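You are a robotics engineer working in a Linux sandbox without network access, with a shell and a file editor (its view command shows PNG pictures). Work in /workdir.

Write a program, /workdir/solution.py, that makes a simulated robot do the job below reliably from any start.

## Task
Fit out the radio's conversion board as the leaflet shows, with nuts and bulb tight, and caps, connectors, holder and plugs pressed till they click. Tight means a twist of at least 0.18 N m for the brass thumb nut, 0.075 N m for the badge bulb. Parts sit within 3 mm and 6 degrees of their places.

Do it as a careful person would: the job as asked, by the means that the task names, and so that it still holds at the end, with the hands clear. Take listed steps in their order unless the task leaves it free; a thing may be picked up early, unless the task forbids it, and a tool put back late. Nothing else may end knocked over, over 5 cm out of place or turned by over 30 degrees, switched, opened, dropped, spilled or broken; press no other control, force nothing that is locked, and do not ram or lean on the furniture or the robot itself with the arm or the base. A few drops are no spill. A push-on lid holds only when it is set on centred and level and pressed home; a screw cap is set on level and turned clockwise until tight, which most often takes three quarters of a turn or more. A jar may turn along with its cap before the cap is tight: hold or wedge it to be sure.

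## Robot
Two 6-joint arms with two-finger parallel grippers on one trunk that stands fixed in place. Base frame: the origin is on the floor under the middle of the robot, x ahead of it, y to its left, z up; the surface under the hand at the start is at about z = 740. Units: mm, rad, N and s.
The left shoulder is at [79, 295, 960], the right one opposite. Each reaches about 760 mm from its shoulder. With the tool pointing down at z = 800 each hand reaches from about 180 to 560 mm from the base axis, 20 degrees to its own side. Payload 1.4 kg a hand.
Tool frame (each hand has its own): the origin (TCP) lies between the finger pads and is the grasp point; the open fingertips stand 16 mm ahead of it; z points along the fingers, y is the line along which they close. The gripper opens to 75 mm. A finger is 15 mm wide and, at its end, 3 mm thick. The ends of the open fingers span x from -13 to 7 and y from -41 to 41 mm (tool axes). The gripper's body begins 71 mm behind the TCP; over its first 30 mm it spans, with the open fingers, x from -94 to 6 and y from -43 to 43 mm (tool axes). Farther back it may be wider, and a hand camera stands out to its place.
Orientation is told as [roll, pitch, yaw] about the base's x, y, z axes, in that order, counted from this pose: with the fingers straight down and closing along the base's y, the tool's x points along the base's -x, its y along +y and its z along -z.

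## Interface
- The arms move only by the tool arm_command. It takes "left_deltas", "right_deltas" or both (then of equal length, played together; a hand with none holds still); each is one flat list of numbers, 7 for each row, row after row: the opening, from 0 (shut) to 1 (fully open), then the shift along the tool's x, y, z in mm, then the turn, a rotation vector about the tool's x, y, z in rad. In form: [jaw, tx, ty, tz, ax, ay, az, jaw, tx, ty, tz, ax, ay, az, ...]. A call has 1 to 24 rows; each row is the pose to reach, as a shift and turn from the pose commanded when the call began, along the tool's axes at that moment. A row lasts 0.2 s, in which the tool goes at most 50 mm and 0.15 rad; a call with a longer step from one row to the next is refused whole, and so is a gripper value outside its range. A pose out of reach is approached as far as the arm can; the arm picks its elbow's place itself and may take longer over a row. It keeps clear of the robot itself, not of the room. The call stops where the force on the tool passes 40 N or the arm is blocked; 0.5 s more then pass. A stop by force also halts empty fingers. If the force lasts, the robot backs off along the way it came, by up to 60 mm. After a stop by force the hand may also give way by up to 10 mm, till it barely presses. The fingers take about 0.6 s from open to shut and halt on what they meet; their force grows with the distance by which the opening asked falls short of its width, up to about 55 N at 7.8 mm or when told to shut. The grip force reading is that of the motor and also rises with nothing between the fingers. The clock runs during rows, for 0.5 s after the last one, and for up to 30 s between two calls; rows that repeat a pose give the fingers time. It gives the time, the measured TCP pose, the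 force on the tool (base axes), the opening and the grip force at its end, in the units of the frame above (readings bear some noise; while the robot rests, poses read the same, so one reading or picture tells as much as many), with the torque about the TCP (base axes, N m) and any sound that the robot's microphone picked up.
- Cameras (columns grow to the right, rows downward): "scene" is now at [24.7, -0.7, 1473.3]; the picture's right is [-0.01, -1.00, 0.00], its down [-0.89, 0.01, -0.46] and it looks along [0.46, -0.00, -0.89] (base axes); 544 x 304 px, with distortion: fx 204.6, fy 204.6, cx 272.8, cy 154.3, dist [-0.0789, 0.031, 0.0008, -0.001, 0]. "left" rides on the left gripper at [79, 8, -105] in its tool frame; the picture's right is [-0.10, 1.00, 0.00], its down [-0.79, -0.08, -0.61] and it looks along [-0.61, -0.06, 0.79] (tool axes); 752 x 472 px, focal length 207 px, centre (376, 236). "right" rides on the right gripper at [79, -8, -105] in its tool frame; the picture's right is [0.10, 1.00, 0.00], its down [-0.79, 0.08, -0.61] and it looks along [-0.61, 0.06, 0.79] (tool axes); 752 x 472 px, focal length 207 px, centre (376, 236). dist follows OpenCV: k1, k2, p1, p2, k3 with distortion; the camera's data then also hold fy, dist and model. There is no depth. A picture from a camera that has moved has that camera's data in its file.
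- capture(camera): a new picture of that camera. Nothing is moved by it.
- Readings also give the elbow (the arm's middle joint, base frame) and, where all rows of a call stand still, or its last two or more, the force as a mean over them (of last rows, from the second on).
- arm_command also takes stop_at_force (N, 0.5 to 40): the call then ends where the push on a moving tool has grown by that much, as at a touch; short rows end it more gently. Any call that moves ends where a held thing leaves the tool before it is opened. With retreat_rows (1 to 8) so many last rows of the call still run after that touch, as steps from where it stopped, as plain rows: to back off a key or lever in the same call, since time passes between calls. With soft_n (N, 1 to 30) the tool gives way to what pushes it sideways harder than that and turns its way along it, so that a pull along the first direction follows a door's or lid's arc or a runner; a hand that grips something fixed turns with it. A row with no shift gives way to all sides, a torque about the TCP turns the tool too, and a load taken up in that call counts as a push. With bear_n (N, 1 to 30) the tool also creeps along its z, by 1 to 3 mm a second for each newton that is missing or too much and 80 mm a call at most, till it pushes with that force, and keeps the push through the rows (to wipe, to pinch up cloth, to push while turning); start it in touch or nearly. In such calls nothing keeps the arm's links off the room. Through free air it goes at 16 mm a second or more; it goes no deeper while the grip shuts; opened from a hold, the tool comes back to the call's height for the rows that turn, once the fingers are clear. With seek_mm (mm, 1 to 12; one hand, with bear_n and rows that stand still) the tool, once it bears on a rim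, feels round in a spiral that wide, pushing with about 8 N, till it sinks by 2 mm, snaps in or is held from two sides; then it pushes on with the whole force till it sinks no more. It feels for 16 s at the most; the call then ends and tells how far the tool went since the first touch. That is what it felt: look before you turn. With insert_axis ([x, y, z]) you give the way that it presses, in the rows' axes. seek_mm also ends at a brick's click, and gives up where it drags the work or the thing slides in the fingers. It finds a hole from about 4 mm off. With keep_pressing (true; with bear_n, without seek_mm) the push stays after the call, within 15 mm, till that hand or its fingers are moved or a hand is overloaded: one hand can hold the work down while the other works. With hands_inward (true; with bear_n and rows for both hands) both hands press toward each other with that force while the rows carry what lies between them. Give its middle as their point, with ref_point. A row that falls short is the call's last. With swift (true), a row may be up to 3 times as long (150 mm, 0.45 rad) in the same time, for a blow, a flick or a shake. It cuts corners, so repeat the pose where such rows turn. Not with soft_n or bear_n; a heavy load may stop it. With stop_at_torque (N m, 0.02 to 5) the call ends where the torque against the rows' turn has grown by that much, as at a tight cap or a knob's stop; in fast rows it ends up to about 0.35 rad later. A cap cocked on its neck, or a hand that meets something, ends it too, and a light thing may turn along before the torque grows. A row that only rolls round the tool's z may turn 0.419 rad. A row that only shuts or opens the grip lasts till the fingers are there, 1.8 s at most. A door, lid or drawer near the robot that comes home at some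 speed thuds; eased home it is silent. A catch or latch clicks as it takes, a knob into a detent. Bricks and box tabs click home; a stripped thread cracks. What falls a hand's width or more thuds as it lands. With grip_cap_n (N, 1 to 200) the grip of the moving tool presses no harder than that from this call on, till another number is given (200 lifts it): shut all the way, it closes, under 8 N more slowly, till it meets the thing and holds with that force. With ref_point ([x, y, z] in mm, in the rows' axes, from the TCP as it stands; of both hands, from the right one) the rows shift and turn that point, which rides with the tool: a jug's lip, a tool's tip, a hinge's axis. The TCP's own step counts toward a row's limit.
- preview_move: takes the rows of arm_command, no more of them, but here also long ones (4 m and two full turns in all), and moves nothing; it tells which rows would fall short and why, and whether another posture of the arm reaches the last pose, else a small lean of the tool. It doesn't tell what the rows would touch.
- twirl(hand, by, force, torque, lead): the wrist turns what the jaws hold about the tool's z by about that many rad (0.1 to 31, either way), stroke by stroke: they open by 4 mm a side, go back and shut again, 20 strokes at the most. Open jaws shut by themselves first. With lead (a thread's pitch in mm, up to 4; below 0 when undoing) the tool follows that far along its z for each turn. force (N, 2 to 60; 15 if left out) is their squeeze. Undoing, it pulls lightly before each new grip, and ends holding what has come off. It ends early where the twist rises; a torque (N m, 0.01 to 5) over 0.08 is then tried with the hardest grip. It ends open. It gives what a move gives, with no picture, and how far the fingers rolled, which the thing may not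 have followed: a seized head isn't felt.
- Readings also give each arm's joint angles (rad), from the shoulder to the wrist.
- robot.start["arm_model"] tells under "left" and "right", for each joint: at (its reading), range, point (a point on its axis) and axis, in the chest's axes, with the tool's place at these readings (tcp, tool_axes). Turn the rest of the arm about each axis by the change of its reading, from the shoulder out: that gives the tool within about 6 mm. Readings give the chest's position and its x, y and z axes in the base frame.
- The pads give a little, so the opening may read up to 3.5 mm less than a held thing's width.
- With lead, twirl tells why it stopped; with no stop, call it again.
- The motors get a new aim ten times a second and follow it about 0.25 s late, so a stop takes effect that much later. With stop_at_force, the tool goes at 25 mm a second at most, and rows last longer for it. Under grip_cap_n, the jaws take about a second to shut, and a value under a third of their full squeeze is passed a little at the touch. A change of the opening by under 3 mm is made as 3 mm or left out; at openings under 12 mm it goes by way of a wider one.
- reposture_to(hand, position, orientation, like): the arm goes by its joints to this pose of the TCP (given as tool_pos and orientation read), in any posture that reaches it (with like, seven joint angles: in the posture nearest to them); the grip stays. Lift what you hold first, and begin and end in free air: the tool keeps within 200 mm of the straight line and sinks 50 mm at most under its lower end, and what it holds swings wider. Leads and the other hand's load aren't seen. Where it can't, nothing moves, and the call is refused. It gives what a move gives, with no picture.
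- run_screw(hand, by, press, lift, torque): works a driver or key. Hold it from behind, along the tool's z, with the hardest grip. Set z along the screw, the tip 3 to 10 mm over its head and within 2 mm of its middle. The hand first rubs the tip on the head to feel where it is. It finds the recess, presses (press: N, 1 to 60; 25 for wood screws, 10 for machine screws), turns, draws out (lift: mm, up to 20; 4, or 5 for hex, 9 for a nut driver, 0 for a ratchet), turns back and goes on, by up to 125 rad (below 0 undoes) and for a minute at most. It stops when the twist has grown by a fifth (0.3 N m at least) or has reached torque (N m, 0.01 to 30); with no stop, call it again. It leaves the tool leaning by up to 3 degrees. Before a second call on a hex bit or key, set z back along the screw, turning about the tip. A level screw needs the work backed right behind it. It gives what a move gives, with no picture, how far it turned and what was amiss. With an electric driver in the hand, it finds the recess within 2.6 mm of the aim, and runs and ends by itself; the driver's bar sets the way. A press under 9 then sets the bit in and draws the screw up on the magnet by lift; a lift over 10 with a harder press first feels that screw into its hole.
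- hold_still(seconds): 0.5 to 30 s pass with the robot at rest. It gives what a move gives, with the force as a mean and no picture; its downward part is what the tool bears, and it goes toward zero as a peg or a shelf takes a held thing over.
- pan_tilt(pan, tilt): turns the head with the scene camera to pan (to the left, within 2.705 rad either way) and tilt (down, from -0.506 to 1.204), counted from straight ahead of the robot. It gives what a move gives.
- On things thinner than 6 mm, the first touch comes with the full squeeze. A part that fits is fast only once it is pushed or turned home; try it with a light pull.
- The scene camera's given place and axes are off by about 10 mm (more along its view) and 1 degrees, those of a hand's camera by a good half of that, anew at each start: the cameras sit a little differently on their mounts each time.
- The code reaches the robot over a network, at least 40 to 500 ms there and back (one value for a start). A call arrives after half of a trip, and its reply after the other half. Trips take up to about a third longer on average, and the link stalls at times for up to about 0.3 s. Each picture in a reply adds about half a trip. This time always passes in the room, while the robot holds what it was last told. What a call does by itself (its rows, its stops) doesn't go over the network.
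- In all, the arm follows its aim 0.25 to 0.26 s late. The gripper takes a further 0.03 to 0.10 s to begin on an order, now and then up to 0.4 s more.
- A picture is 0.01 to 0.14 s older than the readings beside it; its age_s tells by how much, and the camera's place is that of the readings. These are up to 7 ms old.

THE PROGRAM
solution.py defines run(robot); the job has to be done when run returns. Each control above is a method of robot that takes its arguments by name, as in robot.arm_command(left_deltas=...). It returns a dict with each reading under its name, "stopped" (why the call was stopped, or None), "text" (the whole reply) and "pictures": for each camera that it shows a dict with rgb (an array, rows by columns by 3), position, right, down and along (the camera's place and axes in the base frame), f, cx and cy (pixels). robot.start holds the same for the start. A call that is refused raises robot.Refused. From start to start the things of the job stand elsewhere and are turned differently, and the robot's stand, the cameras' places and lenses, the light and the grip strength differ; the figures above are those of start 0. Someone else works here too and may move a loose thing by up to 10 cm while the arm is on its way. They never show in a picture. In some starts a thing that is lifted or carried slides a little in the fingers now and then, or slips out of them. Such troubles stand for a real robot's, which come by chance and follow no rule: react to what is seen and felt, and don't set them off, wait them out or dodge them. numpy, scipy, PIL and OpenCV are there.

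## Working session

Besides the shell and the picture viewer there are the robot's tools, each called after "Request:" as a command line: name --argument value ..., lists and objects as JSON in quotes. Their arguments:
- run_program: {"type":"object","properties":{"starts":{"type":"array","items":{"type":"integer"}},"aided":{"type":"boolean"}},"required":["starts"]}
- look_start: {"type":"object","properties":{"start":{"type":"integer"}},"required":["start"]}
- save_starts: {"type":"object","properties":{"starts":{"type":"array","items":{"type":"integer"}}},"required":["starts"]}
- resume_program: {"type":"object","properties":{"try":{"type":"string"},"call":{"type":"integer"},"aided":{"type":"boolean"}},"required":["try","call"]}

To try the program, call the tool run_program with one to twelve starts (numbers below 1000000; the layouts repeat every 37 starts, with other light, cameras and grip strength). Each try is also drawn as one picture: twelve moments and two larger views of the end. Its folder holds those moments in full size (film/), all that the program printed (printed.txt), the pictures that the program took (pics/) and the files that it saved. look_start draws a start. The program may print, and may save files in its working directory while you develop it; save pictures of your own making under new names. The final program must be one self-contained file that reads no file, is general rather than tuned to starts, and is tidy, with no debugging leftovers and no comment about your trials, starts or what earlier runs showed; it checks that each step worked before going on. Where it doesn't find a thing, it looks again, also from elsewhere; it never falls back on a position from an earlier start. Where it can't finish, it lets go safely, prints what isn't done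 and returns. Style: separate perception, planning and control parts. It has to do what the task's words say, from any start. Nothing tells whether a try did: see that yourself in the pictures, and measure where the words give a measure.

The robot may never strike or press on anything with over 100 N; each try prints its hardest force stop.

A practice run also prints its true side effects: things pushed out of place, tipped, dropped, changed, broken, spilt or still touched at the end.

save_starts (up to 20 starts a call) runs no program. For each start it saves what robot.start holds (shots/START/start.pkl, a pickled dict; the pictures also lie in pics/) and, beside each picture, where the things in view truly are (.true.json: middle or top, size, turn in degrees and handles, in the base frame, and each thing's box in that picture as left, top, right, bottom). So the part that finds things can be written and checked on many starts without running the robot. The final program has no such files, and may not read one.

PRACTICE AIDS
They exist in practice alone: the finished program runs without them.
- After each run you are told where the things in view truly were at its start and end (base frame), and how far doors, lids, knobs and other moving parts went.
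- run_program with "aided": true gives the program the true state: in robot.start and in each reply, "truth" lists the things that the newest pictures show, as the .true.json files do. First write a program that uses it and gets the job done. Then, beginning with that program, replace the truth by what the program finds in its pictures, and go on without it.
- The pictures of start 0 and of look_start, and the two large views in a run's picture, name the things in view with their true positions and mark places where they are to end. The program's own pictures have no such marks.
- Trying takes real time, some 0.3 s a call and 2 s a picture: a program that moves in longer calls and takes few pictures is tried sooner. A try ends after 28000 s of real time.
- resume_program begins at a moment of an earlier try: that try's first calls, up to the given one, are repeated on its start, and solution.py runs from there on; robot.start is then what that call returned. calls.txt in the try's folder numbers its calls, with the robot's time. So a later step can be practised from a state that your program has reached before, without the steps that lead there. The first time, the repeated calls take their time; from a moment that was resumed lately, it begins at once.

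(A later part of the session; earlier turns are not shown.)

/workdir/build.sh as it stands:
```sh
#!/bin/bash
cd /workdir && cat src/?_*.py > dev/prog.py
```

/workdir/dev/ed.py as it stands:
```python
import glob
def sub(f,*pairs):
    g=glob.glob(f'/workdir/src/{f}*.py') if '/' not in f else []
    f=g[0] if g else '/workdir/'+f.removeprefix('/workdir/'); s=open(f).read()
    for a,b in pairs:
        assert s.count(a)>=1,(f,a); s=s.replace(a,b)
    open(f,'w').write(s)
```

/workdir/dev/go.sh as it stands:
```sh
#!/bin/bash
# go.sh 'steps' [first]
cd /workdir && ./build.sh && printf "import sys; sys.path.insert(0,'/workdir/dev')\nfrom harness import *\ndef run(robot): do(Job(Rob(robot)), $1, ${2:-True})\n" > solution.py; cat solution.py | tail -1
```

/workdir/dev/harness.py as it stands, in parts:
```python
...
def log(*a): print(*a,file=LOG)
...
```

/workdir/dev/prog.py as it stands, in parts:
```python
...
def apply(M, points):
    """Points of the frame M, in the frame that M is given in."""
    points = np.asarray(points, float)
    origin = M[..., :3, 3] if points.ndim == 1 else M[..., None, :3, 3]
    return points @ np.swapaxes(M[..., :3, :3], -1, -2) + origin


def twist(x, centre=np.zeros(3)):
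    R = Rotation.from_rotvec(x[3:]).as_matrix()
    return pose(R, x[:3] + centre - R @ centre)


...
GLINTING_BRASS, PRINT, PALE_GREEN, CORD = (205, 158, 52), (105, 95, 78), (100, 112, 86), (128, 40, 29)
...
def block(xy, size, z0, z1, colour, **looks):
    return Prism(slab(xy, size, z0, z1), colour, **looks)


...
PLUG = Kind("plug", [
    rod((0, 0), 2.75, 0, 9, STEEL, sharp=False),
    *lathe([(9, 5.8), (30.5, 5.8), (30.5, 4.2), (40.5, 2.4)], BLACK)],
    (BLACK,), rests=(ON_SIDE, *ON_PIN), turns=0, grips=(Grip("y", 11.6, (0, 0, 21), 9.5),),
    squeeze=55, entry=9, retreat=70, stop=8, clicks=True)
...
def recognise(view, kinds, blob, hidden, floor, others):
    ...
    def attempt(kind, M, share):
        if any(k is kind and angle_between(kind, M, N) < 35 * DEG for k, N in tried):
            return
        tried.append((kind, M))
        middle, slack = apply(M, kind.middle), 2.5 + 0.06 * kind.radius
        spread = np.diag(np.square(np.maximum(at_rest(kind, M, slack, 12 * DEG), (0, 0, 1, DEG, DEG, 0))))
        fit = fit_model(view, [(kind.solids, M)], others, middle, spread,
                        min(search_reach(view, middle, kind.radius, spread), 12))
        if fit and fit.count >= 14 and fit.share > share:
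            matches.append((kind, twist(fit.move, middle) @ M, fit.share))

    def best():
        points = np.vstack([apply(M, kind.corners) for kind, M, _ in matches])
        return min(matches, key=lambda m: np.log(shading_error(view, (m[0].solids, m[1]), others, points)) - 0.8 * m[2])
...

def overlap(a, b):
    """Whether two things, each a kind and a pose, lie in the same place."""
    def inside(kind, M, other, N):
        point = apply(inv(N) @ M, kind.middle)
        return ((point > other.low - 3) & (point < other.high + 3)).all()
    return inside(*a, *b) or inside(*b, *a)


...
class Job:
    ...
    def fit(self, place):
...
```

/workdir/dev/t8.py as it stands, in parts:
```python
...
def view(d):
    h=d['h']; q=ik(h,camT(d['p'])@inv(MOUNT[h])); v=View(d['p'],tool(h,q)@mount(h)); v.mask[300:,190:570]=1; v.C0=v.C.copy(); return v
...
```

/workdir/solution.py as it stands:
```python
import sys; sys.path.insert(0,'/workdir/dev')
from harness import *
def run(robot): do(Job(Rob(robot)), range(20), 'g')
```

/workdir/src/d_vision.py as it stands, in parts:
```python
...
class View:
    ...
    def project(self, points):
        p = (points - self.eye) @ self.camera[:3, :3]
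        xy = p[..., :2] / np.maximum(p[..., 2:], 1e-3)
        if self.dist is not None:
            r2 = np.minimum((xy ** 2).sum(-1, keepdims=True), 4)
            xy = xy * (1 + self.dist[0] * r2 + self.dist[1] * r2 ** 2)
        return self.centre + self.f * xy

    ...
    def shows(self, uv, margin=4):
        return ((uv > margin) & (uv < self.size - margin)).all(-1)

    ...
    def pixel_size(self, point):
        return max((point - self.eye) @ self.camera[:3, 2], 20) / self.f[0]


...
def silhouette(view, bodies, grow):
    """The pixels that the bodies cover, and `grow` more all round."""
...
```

```bash
cd /workdir && cat src/i_job.py && cat dev/harness.py
```

```text
# ======================================================================================
# The job
# ======================================================================================

@dataclass(eq=False)
class Place:
    """Where the leaflet wants a part: on the board, or on the part in another place."""
    kind: Kind
    on: object
    at: tuple
    part: Thing = None
    turns: float = 0.0      # how far the part has been screwed in
    fast: bool = False      # clicked home or screwed tight

    @property
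    def host(self):
        return self.on.part if isinstance(self.on, Place) else self.on

    @property
    def pose(self):
        return self.host.pose @ pose(p=self.at)

    @property
    def height(self):
        """How far over its seat the part should stand by now."""
        thread = self.kind.thread
        return max(self.kind.stop - self.turns * thread.pitch, 0) if thread else 0.0

    def vacate(self):
        """Takes the part to be loose again, and gives it."""
        part, self.part, self.turns = self.part, None, 0.0
        part.hand_to(None)
        return part

    @property
    def done(self):
        return self.part is not None and (self.fast or not (self.kind.clicks or self.kind.thread))


def leaflet_steps(board):
    amp, holder = Place(AMP, board, (*AMP_AT, BOARD_TOP + 14)), Place(HOLDER, board, (*SEAT_AT, 16))
    posts = [AMP_AT + xy for xy in AMP_HOLES]
    return [*[Place(SPACER, board, (*xy, BOARD_TOP)) for xy in posts], amp,
            *[Place(CAP, board, (*xy, BOARD_TOP + 14 + PCB)) for xy in posts],
            *[Place(TERMINAL, amp, (*xy, PCB)) for xy in SOCKETS_AT],
            Place(SUPPLY, board, (*TRAY_AT, BOARD_TOP)), Place(BAR, board, (*TRAY_AT, BOARD_TOP + 32)),
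            *[Place(NUT, board, (*xy, BOARD_TOP + 44)) for xy in STUDS_AT],
            Place(PLUG, amp, (*JACK_AT, 4)),
            *[Place(LEVER, board, (*xy, BOARD_TOP)) for xy in CLIPS_AT],
            holder, Place(BULB, holder, (0, 0, 27))]


class Job:
    """Works through the leaflet."""
    TRIES = 8

    def __init__(self, robot):
        self.fitter = Fitter(robot)
        self.scene, self.planner = self.fitter.scene, self.fitter.planner
        self.places = leaflet_steps(self.scene.board)

    def attempt(self, action, *args):
        """Does a step; after trouble, gets the hands clear and tries it another way."""
        self.planner.setbacks, self.planner.booked = [], {}
        for n in range(self.TRIES):
            try:
                return action(*args)
            except Trouble as trouble:
                self.fitter.recover(trouble)
                if n == self.TRIES - 1:
                    raise

    def choose(self, kind):
        """A loose part of the kind; it is looked for if none is known."""
        scene, board = self.scene, self.scene.board.middle
        self.fitter.review(scene.surplus())
        if not scene.loose(kind):
            lost = [t.middle for t in scene.parts if t.kind is kind and not t.known]
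            self.fitter.search(kind, scene.cord_root[0] if kind is PLUG else [*lost, board][0])
        return min(scene.loose(kind), key=lambda t: norm(t.middle - board) / 1000 + 2 * self.planner.blur(()))

    def plan(self, find_leg, thing, *goal):
        """A leg for the thing; if there seems to be none, its surroundings get a closer look."""
        self.fitter.regain_board()
        try:
            return find_leg(thing, *goal)
        except Trouble:
            self.scene.survey(self.fitter.observe(thing.middle, 100 + thing.kind.radius))
            raise

    def complete(self):
        """Looks for the parts that have not been seen yet."""
        self.fitter.review(self.scene.surplus())
        for kind in LOOSE_KINDS:
            if kind in self.scene.missing() and kind is not STAND:
                with suppress(Trouble):
                    self.fitter.search(kind, self.scene.board.middle)

    def bring_near(self, thing):
        for _ in range(3):
            if is_far(thing):
                self.fitter.inspect(thing)
            way = is_far(thing) and self.planner.drag(thing)
            if way:
                self.fitter.drag(thing, *way)
            if not thing.known:
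                raise Trouble(f"the {thing.kind.name} has rolled away")

    def move(self, thing):
        """Lays a part in the open; the plug is lifted so that its cord clears the studs."""
        self.bring_near(thing)
        hand = self.fitter.pick(thing, self.plan(self.planner.haul, thing))
        if thing.kind is PLUG and norm(thing.middle - self.scene.cord_root[0]) < CORD_LENGTH - 60:
            hand.rise(100)
        self.fitter.lay(hand)

    def gather(self, kind):
        """Moves into the open those parts of a kind to which the board's fittings would bar the way."""
        for thing in self.scene.loose(kind):
            if thing.loose and self.planner.hemmed_in(thing, [FITTINGS] + [CORD_ARCH] * (kind not in (CAP, TERMINAL))):
                self.move(thing)

    def clear_lane(self, kind):
        """Moves the parts of a kind from where the supply's cord will come to lie."""
        for thing in self.scene.loose(kind):
            if thing.loose and self.scene.off_lane(apply(thing.pose, kind.corners)).min() < 0:
                self.move(thing)

    def clear_cord(self, place):
        """Where the cord has come to lie along the supply, lifts the plug over the studs on to
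        the mat. If that fails twice, or the plug would catch on the cord's root, the supply is
        taken out and set in anew."""
        if place.part and len(self.planner.setbacks) in (2, 5):
            self.move(place.vacate())
        if not place.part:
            self.fit(place)
        for _ in range(3):
            tangled, plug = self.fitter.cord_by(place.part), self.choose(PLUG)
            root, outward = self.scene.cord_root
            if norm((plug.middle - root - 10 * outward)[:2]) < 32:
                self.move(place.vacate())
                break
            if not tangled and (plug.middle - root) @ outward > 15:
                return
            self.move(plug)
        raise Trouble("the cord stays in the way")

    def untangle(self, thing):
        """Gets the cord away from a part that is to be taken, by moving the plug or else the part."""
        for _ in range(2):
            if not self.fitter.cord_by(thing):
                return
            plug = None if len(self.planner.setbacks) % 2 else self.choose(PLUG)
            self.move(plug if plug and self.planner.has_room_for(plug) else thing)
        if thing.kind is not SUPPLY and self.fitter.cord_by(thing):
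            raise Trouble(f"the cord lies on the {thing.kind.name}")

    def fetch(self, place):
        """Gives a hand that holds a part as the place needs it."""
        thing = self.choose(place.kind)
        for n in range(6):
            if n > 1:
                self.scene.survey(self.fitter.observe((thing.middle + place.pose[:3, 3]) / 2, 200))
            if not thing.loose:
                thing = self.choose(place.kind)
            self.bring_near(thing)
            if thing.kind.rests[0] is not UPRIGHT or thing.pose[2, 2] < 0.7:
                self.fitter.inspect(thing)
            if thing.kind.cord_free and len(self.planner.setbacks) < 6:
                self.untangle(thing)
            leg = self.plan(self.planner.next_leg, thing, place.pose)
            if n and leg.end is None:
                leg, in_the_way = self.plan(self.planner.leg_with_room, thing, place.pose)
                for part in in_the_way:
                    self.move(part)
            hand = self.fitter.pick(thing, leg)
            if leg.lean is not None:
                return hand
            self.fitter.lay(hand, leg.end)
        raise Trouble(f"the {place.kind.name} cannot be turned the right way")

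    def confirm(self, place):
        """Checks that the part stands in its place, by one clear sight or two fair ones."""
        thing, kind, scene, sights, last = place.part, place.kind, self.scene, 0, None
        tolerance = (5.5, 5.5, 3.2 + kind.stop - place.height) if kind.thread else (2.8, 2.8, 3 if kind.clicks else 2.6)
        for view in self.fitter.views_of(thing):
            scene.track_board(view)
            seat = shifted(aligned(kind, place.pose, thing.pose), place.height * UP)
            thing.put(seat, [1, 1, 2, DEG, DEG, DEG], place.host)
            clear = scene.track(view, thing, share=0.66)
            seen, last = clear or scene.track(view, thing, share=0.4), thing.pose if clear else last
            off = apply(thing.pose, kind.corners) - apply(seat, kind.corners)
            if seen and (np.r_[abs(off.mean(0)[:2]), abs(off[:, 2]).max()] < tolerance).all():
                sights += 2 if clear else 1
            if sights > 1 or place.fast:
                return
        place.vacate().forget()
        if last is not None:
            thing.put(last, np.repeat([2, 3 * DEG], 3))
        raise Trouble(f"the {kind.name} is not in its place")

    def reclaim(self, place):
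        """Sees whether a part that has been lost stands in its place."""
        kind = place.kind
        view, thing = self.fitter.observe(apply(place.pose, kind.middle), 110 + 2.5 * kind.radius), self.scene.spare(kind)
        self.scene.track_board(view)
        last = thing.pose
        thing.put(shifted(place.pose, kind.stop / 2 * UP), [1, 1, 1 + kind.stop / 2, DEG, DEG, DEG], place.host)
        if self.scene.shows_at(view, thing):
            place.part = thing
        else:
            thing.put(last, at_rest(kind, last, 20, 20 * DEG))
            thing.forget()

    def fit(self, place):
        if place.part is None and self.planner.setbacks and place.kind in self.scene.missing():
            self.reclaim(place)
        if place.part is None:
            place.fast = self.fitter.set_in(self.fetch(place), place)
        self.confirm(place)
        if place.kind.clicks and not place.fast:
            place.fast = any(self.fitter.press_home(place, force) for force in (28, 36))
        if place.kind.clicks and not place.fast:
            self.confirm(place)
            place.fast = place.part.pose[2, 3] < place.pose[2, 3] + 0.9
            if not place.fast:
                place.vacate()
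                raise Trouble(f"the {place.kind.name} does not click")
        if place.kind is PLUG:
            self.planner.reserved = [CORD_ARCH]
        if not place.kind.thread:
            place.part.constrain(aligned(place.kind, place.pose, place.part.pose),
                                 [0.7, 0.7, 0.1, 0.1 * DEG, 0.1 * DEG, DEG], against=place.host)

    def run_down(self, place):
        """Screws a nut down to just over the bar, which would tip if it were clamped at one end."""
        if self.planner.setbacks:
            self.fit(place)
        self.fitter.screw(place, (place.height - 1.3) / place.kind.thread.pitch)

    def tighten(self, place):
        if self.planner.setbacks:
            self.fit(place)
        place.fast = self.fitter.screw(place, place.height / place.kind.thread.pitch + 3)
        if not place.fast:
            raise Trouble(f"the {place.kind.name} does not get tight")

    def steps(self):
        nuts = [place for place in self.places if place.kind is NUT]
        yield from ((step,) for step in (self.fitter.find_board, self.fitter.explore, self.complete))
        yield from ((self.gather, kind) for kind in (BAR, LEVER, BULB, HOLDER, NUT, TERMINAL, CAP))
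        for place in self.places:
            if place.kind is SUPPLY:
                yield from ((self.clear_lane, kind) for kind in AFTER_SUPPLY)
            yield self.fit, place
            if place.kind is SUPPLY:
                yield from ((self.clear_cord, place), (self.fit, place))
            if place is nuts[0]:
                yield self.run_down, place
            elif place.kind.thread:
                yield self.tighten, place
            if place is nuts[1]:
                yield from ((self.tighten, nut) for nut in nuts)

    def run(self):
        for action, *args in self.steps():
            try:
                self.attempt(action, *args)
            except Trouble as trouble:
                if action not in (self.gather, self.clear_lane, self.clear_cord):
                    print(f"Stopped: {trouble}.")
                    break
        for hand in self.fitter.hands.values():
            with suppress(Trouble):
                self.fitter.park(hand)
        left = [place.kind.name for place in self.places if not place.done]
        print(f"Not done: {', '.join(left)}." if left else "The board is fitted out.")


def run(robot):
    Job(robot).run()
"""dev wrapper: logging, checkpoints"""
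import sys,os,time,pickle,inspect
sys.path.insert(0,'/workdir/dev')
import prog,pk
from prog import *
np.set_printoptions(precision=2,suppress=True,linewidth=200)
LOG=open('log.txt','w',buffering=1)
def log(*a): print(*a,file=LOG)
class Rob:
    IS_ROBOT=1
    def __init__(s,robot,n=0): s.r=robot; s.n=n; s.start=robot.start; s.Refused=robot.Refused; s.last=robot.start; s.recs=[]
    def __getattr__(s,name):
        def f(**kw):
            who=[fr.function for fr in inspect.stack(0)[1:11] if fr.function not in('_send','w','run','f','follow','trace','attempt','_listen','act')]
            try: r=getattr(s.r,name)(**kw)
            except s.Refused as e: s.n+=1; log(s.n,name,'REFUSED',e); raise
            s.n+=1; s.last=r; h='left' if 'left_deltas' in kw or kw.get('hand')=='left' else 'right'
            if name in('arm_command','twirl'):
                extra=[l for l in r['text'].split('\n') if not l.startswith(('left_','right_','chest','head','clock','left joints','right joints'))]
                log(s.n,f"{r['clock']:.0f}s",h[0],'<'.join(who[:3]),len(kw.get(h+'_deltas',[]))//7,np.array(r[h+'_tool_pos']),'F',np.array(r.get(h+'_mean force',r[h+'_force'])),'M',np.array(r[h+'_moment']),'gap',r[h+'_finger_gap'],r[h+'_grip_force'],*extra)
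            else: log(s.n,name,kw,'<'.join(who[1:4]))
            if 'truth' in r: s.truth=r['truth']
            return r
        return f
def wrap(cls,name,after):
    g=getattr(cls,name)
    def w(*a,**k):
        r=g(*a,**k); after(r,*a,**k); return r
    setattr(cls,name,w)
D=np.array([1,1,1,1/DEG,1/DEG,1/DEG])
_ms=Scene.measure
def measure(sc,v,t,*a,**k):
    f,ad=_ms(sc,v,t,*a,**k); fs=[fr.function for fr in inspect.stack(0)[1:4]]
    if not f or 'survey' in fs[:2] or '_settle' in fs or fs[1]=='track_around': return f,ad
    log('      fit',t.kind.name,f.count,f'{f.share:.2f} {f.surprise:.0f}',(f.move*D).round(1))
    def adopt():
        if fs[0]=='track_held' and a and a[0][2]: log('      SLID'); STAT.append('~')
        return ad()
    return f,adopt
Scene.measure=measure
def _look(v,h):
    v.n=h.robot.n; h.robot.view=v
    os.makedirs('st',exist_ok=True)
    pickle.dump(dict(cam=v.camera,arm=h.arm.name,tool=h.arm.pose,gap=h.arm.gap,things=[(t.kind.name,t.pose,isinstance(t.parent,Arm)) for t in h.scene.things],f=v.f,c=v.centre),open(f'st/{v.n}.pkl','wb'))
    cv2.imwrite(f'st/{v.n}.jpg',(np.exp(v.log)-20).clip(0,255).astype('u1')[...,::-1],[cv2.IMWRITE_JPEG_QUALITY,97,cv2.IMWRITE_JPEG_SAMPLING_FACTOR,cv2.IMWRITE_JPEG_SAMPLING_FACTOR_444])
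wrap(Hand,'look',_look)
def desc(T): return f'yaw {np.arctan2(-T[0,1],T[1,1])/DEG:.0f} tilt {tilt_of(T)/DEG:.0f}'
def _leg(l,j,f,t,*a,**k):
    if isinstance(l,tuple): l,ps=l; STAT.append(f'ROOM{len(ps)}'); log('  ROOM',[(p.kind.name,p.middle.round()) for p in ps])
    if l.width is None: STAT.append('H'); return log('  LEG',t.kind.name,t.middle.round(),l.arm.name,desc(l.start@l.grasp),'askew',l.gap,'lean %.2f'%(l.start@l.grasp)[2,1],'axis',l.grasp[:3,1].round(2))
    log('  LEG',t.kind.name,t.middle.round(),l.arm.name,desc(l.start@l.grasp),'->',desc(l.end@l.grasp),'final lean %.2f'%l.lean[2,1] if l.lean is not None else l.end[:3,3].round(),'width',l.width)
wrap(Job,'plan',_leg)
wrap(Planner,'lead_in',lambda r,*a: r and (log('   LEAD IN'),STAT.append('^')))
def ck(job,rob): pk.save(job,f'ck{rob.n}.pkl'); log('CHECKPOINT',rob.n)
def resume(robot,path):
    rob=Rob(robot,int(path.split('ck')[-1].split('.')[0])); return pk.load('/workdir/runs/'+path,rob),rob


CUR=[None]
def where(place,th): return untwist(inv(aligned(th.kind,place.pose,th.pose))@th.pose)*D
def _wh(r,h,*a,**k):
    p=CUR[0]
    if p is not None and h.held is not None and h.held.kind is p.kind and norm(h.held.pose[:3,3]-p.pose[:3,3])<45: log('      at',where(p,h.held).round(1))
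wrap(Hand,'_send',_wh)
wrap(Fitter,'_sight',lambda r,f,h,p: log('      seen',where(p,h.held).round(1),'slid',(untwist(h.held.local@h.leg.grasp,h.held.local[:3,3])*D)[[0,2,4]].round(1),'sd',np.sqrt(np.linalg.eigvalsh(h.held.doubt(p.host,h.held.pose[:3,3])[:2,:2])).round(1),tru(f.robot,f.scene,h.held)))
KEY={'spacer':'spacer','amplifier':'amplifier','cap':'cap','terminal block':'terminal','power supply':'supply','clamp bar':'bar','thumb nut':'nut','plug':'plug','lever connector':'lever','lamp holder':'holder','bulb':'bulb'}
def tru(rob,sc,th):
    T=getattr(rob,'__dict__').get('truth')
    if not T: return ''
    T=T if isinstance(T,list) else T.get('things',[])
    for b in T:
        if b['name']=='conversion board': rob.tb=b
    b=rob.__dict__.get('tb'); c=[t for t in T if KEY[th.kind.name] in t['name']]
    if not b or not c: return 'truth -'
    B=pose(rot('z',b['yaw']*DEG),(*b['centre'][:2],740)); mine=inv(sc.board.pose)@th.pose; W=B@mine; m=apply(W,th.kind.middle)
    t=min(c,key=lambda t:norm(t['centre']-m)); dy=(t['yaw']-np.arctan2(W[1,0],W[0,0])/DEG+90)%180-90
    return f"TRUE-err {((t['centre']-m)@B[:3,:3]).round(1)} tilt {t['tilt']} ({np.arccos(min(W[2,2],1))/DEG:.0f})"+(f' dyaw {dy:.0f}' if th.kind.turns else '')
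wrap(RimSearch,'missed',lambda r,s,at: (log('   MISSED',at,'next',s.aim),STAT.append('m')))
wrap(Job,'confirm',lambda r,j,p: log('   RESTS',where(p,p.part),tru(j.fitter.robot,j.scene,p.part)))
wrap(Planner,'stroke',lambda r,*a: log('  STROKE',r[0].name,len(r[1]),desc(a[2]@r[1][0])))
wrap(Fitter,'screw',lambda r,f,p,n: (log('   SCREWED',r,round(p.turns,2)),STAT.append(f'{p.turns:.2f}')))
wrap(Fitter,'press_home',lambda r,f,p,*a: (log('   POKED',r),STAT.append(f'poke{r:d}')))
wrap(Fitter,'lay',lambda *a: STAT.append('l'))
wrap(Fitter,'drag',lambda r,f,t,*a: (STAT.append('D'),log('   DRAGGED',t.known,t.middle.round())))
wrap(Fitter,'cord_by',lambda r,f,t: (r and STAT.append('CORD'),log('   CORD',r)))
wrap(Planner,'drag',lambda r,p,t: r and log('  LEG drag',t.middle.round(),r[0].name,(apply(r[1],(0,0,15))-t.middle).round(),'tilt',(np.arccos(-r[1][2,2])/DEG).round(),'room',r[0].reach(r[1])[1]))
wrap(Fitter,'search',lambda *a: STAT.append('s'))
_rv=Fitter.review
def review(f,things):
    def g():
        for t in things:
            if not t.inspected: STAT.append('r'); log('   REVIEW',t.kind.name,t.middle.round())
            yield t
    return _rv(f,g())
Fitter.review=review
STAT=[]; SUM=open('sum.txt','w',buffering=1)
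_att=Job.attempt
def attempt(job,action,*args):
    rob=job.fitter.robot; p=args[0] if args and isinstance(args[0],Place) else None; CUR[0]=p; name=action.__name__+(f' {job.places.index(p)} {p.kind.name}' if p else ' '+args[0].name if args else ''); n0=rob.n; STAT.clear()
    log('STEP',name)
    def act(*a):
        try: return action(*a)
        except Trouble as t: log('   TROUBLE',t); STAT.append(f'[{rob.n}: {str(t)[:70]}]'); raise
    try: return _att(job,act,*args)
    finally:
        if rob.n>n0: print(name,n0,*STAT,file=SUM); ck(job,rob)
Job.attempt=attempt
def start(): return int(os.getcwd().split('start')[-1])
def do(job,which,first=True):
    try:
        if first: job.attempt(job.fitter.find_board); job.attempt(job.fitter.explore); print('missing',[k.name for k in job.scene.missing()],file=SUM)
        if first=='g':
            job.attempt(job.complete)
            for action,*p in job.steps():
                if action==job.gather:
                    with suppress(Trouble): job.attempt(action,*p)
        dep={4:[0,1,2,3],5:[4],6:[4],7:[4],8:[4],9:[4],10:[4],12:[11],13:[12],14:[12],15:[4,11],19:[18]}; bad=set()
        for action,*p in job.steps():
            if not p or action==job.gather: continue
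            if action==job.clear_lane:
                if 11 in which and not job.places[11].part:
                    with suppress(Trouble): job.attempt(action,*p)
                continue
            p=p[0]; i=job.places.index(p)
            if action==job.clear_cord:
                if 11 in which and 11 not in bad and not job.places[12].part:
                    with suppress(Trouble): job.attempt(action,p)
                continue
            if i in bad or bad&set(dep.get(i,[])): bad.add(i); continue
            if i in which and not (p.done and not p.kind.thread):
                try: job.attempt(action,p)
                except Trouble as t: print('FAILED',i,t); print('FAILED',i,file=SUM); bad.add(i)
    except Trouble as t: print('stopped',t)
    for h in job.fitter.hands.values(): job.fitter.park(h)
    print('cpu',round(time.process_time()),'calls',job.fitter.robot.n,'left',[i for i,p in enumerate(job.places) if not p.done and i in which],file=SUM)
```

```bash
cd /workdir/dev && cat > e50.py <<'EOF'
import ed
ed.sub('e_s',("""        if fit and fit.count >= 14 and fit.share > share:
            matches.append((kind, twist(fit.move, middle) @ M, fit.share))
""","""        if fit and fit.count >= 14 and fit.share > share:
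            M = twist(fit.move, middle) @ M
            if not (kind is PLUG and lacks_cord(view, M, hidden)):
                matches.append((kind, M, fit.share))
"""),("""def overlap(a, b):""",'''def lacks_cord(view, M, hidden):
    """Whether it is plain to see that no cord leaves a plug at M."""
    tail = block((0, 0), (22, 22), 39, 56, CORD)
    zone, middle = silhouette(view, [([tail], M)], 0), apply(M, tail.middle)
    plain = view.pixel_size(middle) < 1.4 and view.shows(view.project(middle), 10) and hidden[zone].mean() < 0.3
    return plain and (view.log[zone] @ (1, -1, 0) > 0.25).sum() < 8


def overlap(a, b):'''))
EOF
python e50.py; cd .. && ./build.sh && cd dev && cat c23.py | head -30; time python c24.py 20 21 22 23 24 25 26 27 28 29 30 31
```

```text
# offline: survey for the plug in stored pictures
from harness import *
import sv
class R: start=None; n=0
run,ck=sys.argv[1],sys.argv[2]
job=pk.load(f'/workdir/runs/{run}/ck{ck}.pkl',R()); sc=job.scene
ps=[]
for n in sys.argv[3:]:
    s,im,v=sv.load(run,n)
    hidden=np.zeros(v.size[::-1],bool); others=[(pk.KN[k].solids,M) for k,M,h in s['things'] if k!='plug']+gripper_bodies(s['tool'],s['gap'])
    hidden=silhouette(v,[(BOARD.solids[1:],M) if so is BOARD.solids else (so,M) for so,M in others],2)
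    hidden|=np.maximum.accumulate(silhouette(v,[(so[-1:],M) for so,M in gripper_bodies(s['tool'],s['gap'])],16))
    un=mismatch(v.log,BLACK); st=unlike_mat(v.log)
    for blob in blobs((un<0.9)&(un<st)&~hidden):
        spot=v.on_level(blob.mean(0),750)
        if norm(spot-sc.cord_root[0])<250 and v.pixel_size(spot)<1.3 and len(blob)>60:
            m=recognise(v,[PLUG],blob,hidden,sc.floor_under(spot),others)
            if m:
                M=m[1]; mid=apply(M,PLUG.middle)
                f=fit_model(v,[(PLUG.solids,M)],others,mid,np.diag(np.square([3,3,.2,.6*DEG,.6*DEG,10*DEG])),5,np.zeros(6),0.8)
                g=fit_model(v,[(PLUG.solids,M)],others,mid,np.diag(np.square([3,3,3,8*DEG,8*DEG,8*DEG])),8,np.zeros(6),0.8)
                print(n,mid.round(),'pitch',(np.arcsin(M[2,2])/DEG).round(),'yaw',(np.arctan2(M[1,2],M[0,2])/DEG).round(),'px %.2f'%v.pixel_size(spot),f and f'share {f.share:.2f}',g and f'free {g.share:.2f} pitch {np.arcsin((twist(g.move,mid)@M)[2,2])/DEG:.0f}','sight',unit(mid-v.eye).round(2))
            else: print(n,'none',spot.round(),len(blob))
('-', 'cap', 'cap') 59
('-', 'plug', 'plug') 9
('-', None, None) 426
('cap', 'cap', 'cap') 155
('cap', None, None) 13
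('lamp holder', None, None) 1
('plug', 'cap', 'cap') 1
('plug', 'plug', 'plug') 46
('plug', None, None) 1
('spacer', None, None) 8
real	1m42.283s
user	1m40.977s
sys	0m0.293s
```

```bash
cd /workdir && cp -r src src_041 && dev/go.sh 'range(20)' "'g'"
```

```text
def run(robot): do(Job(Rob(robot)), range(20), 'g')
```

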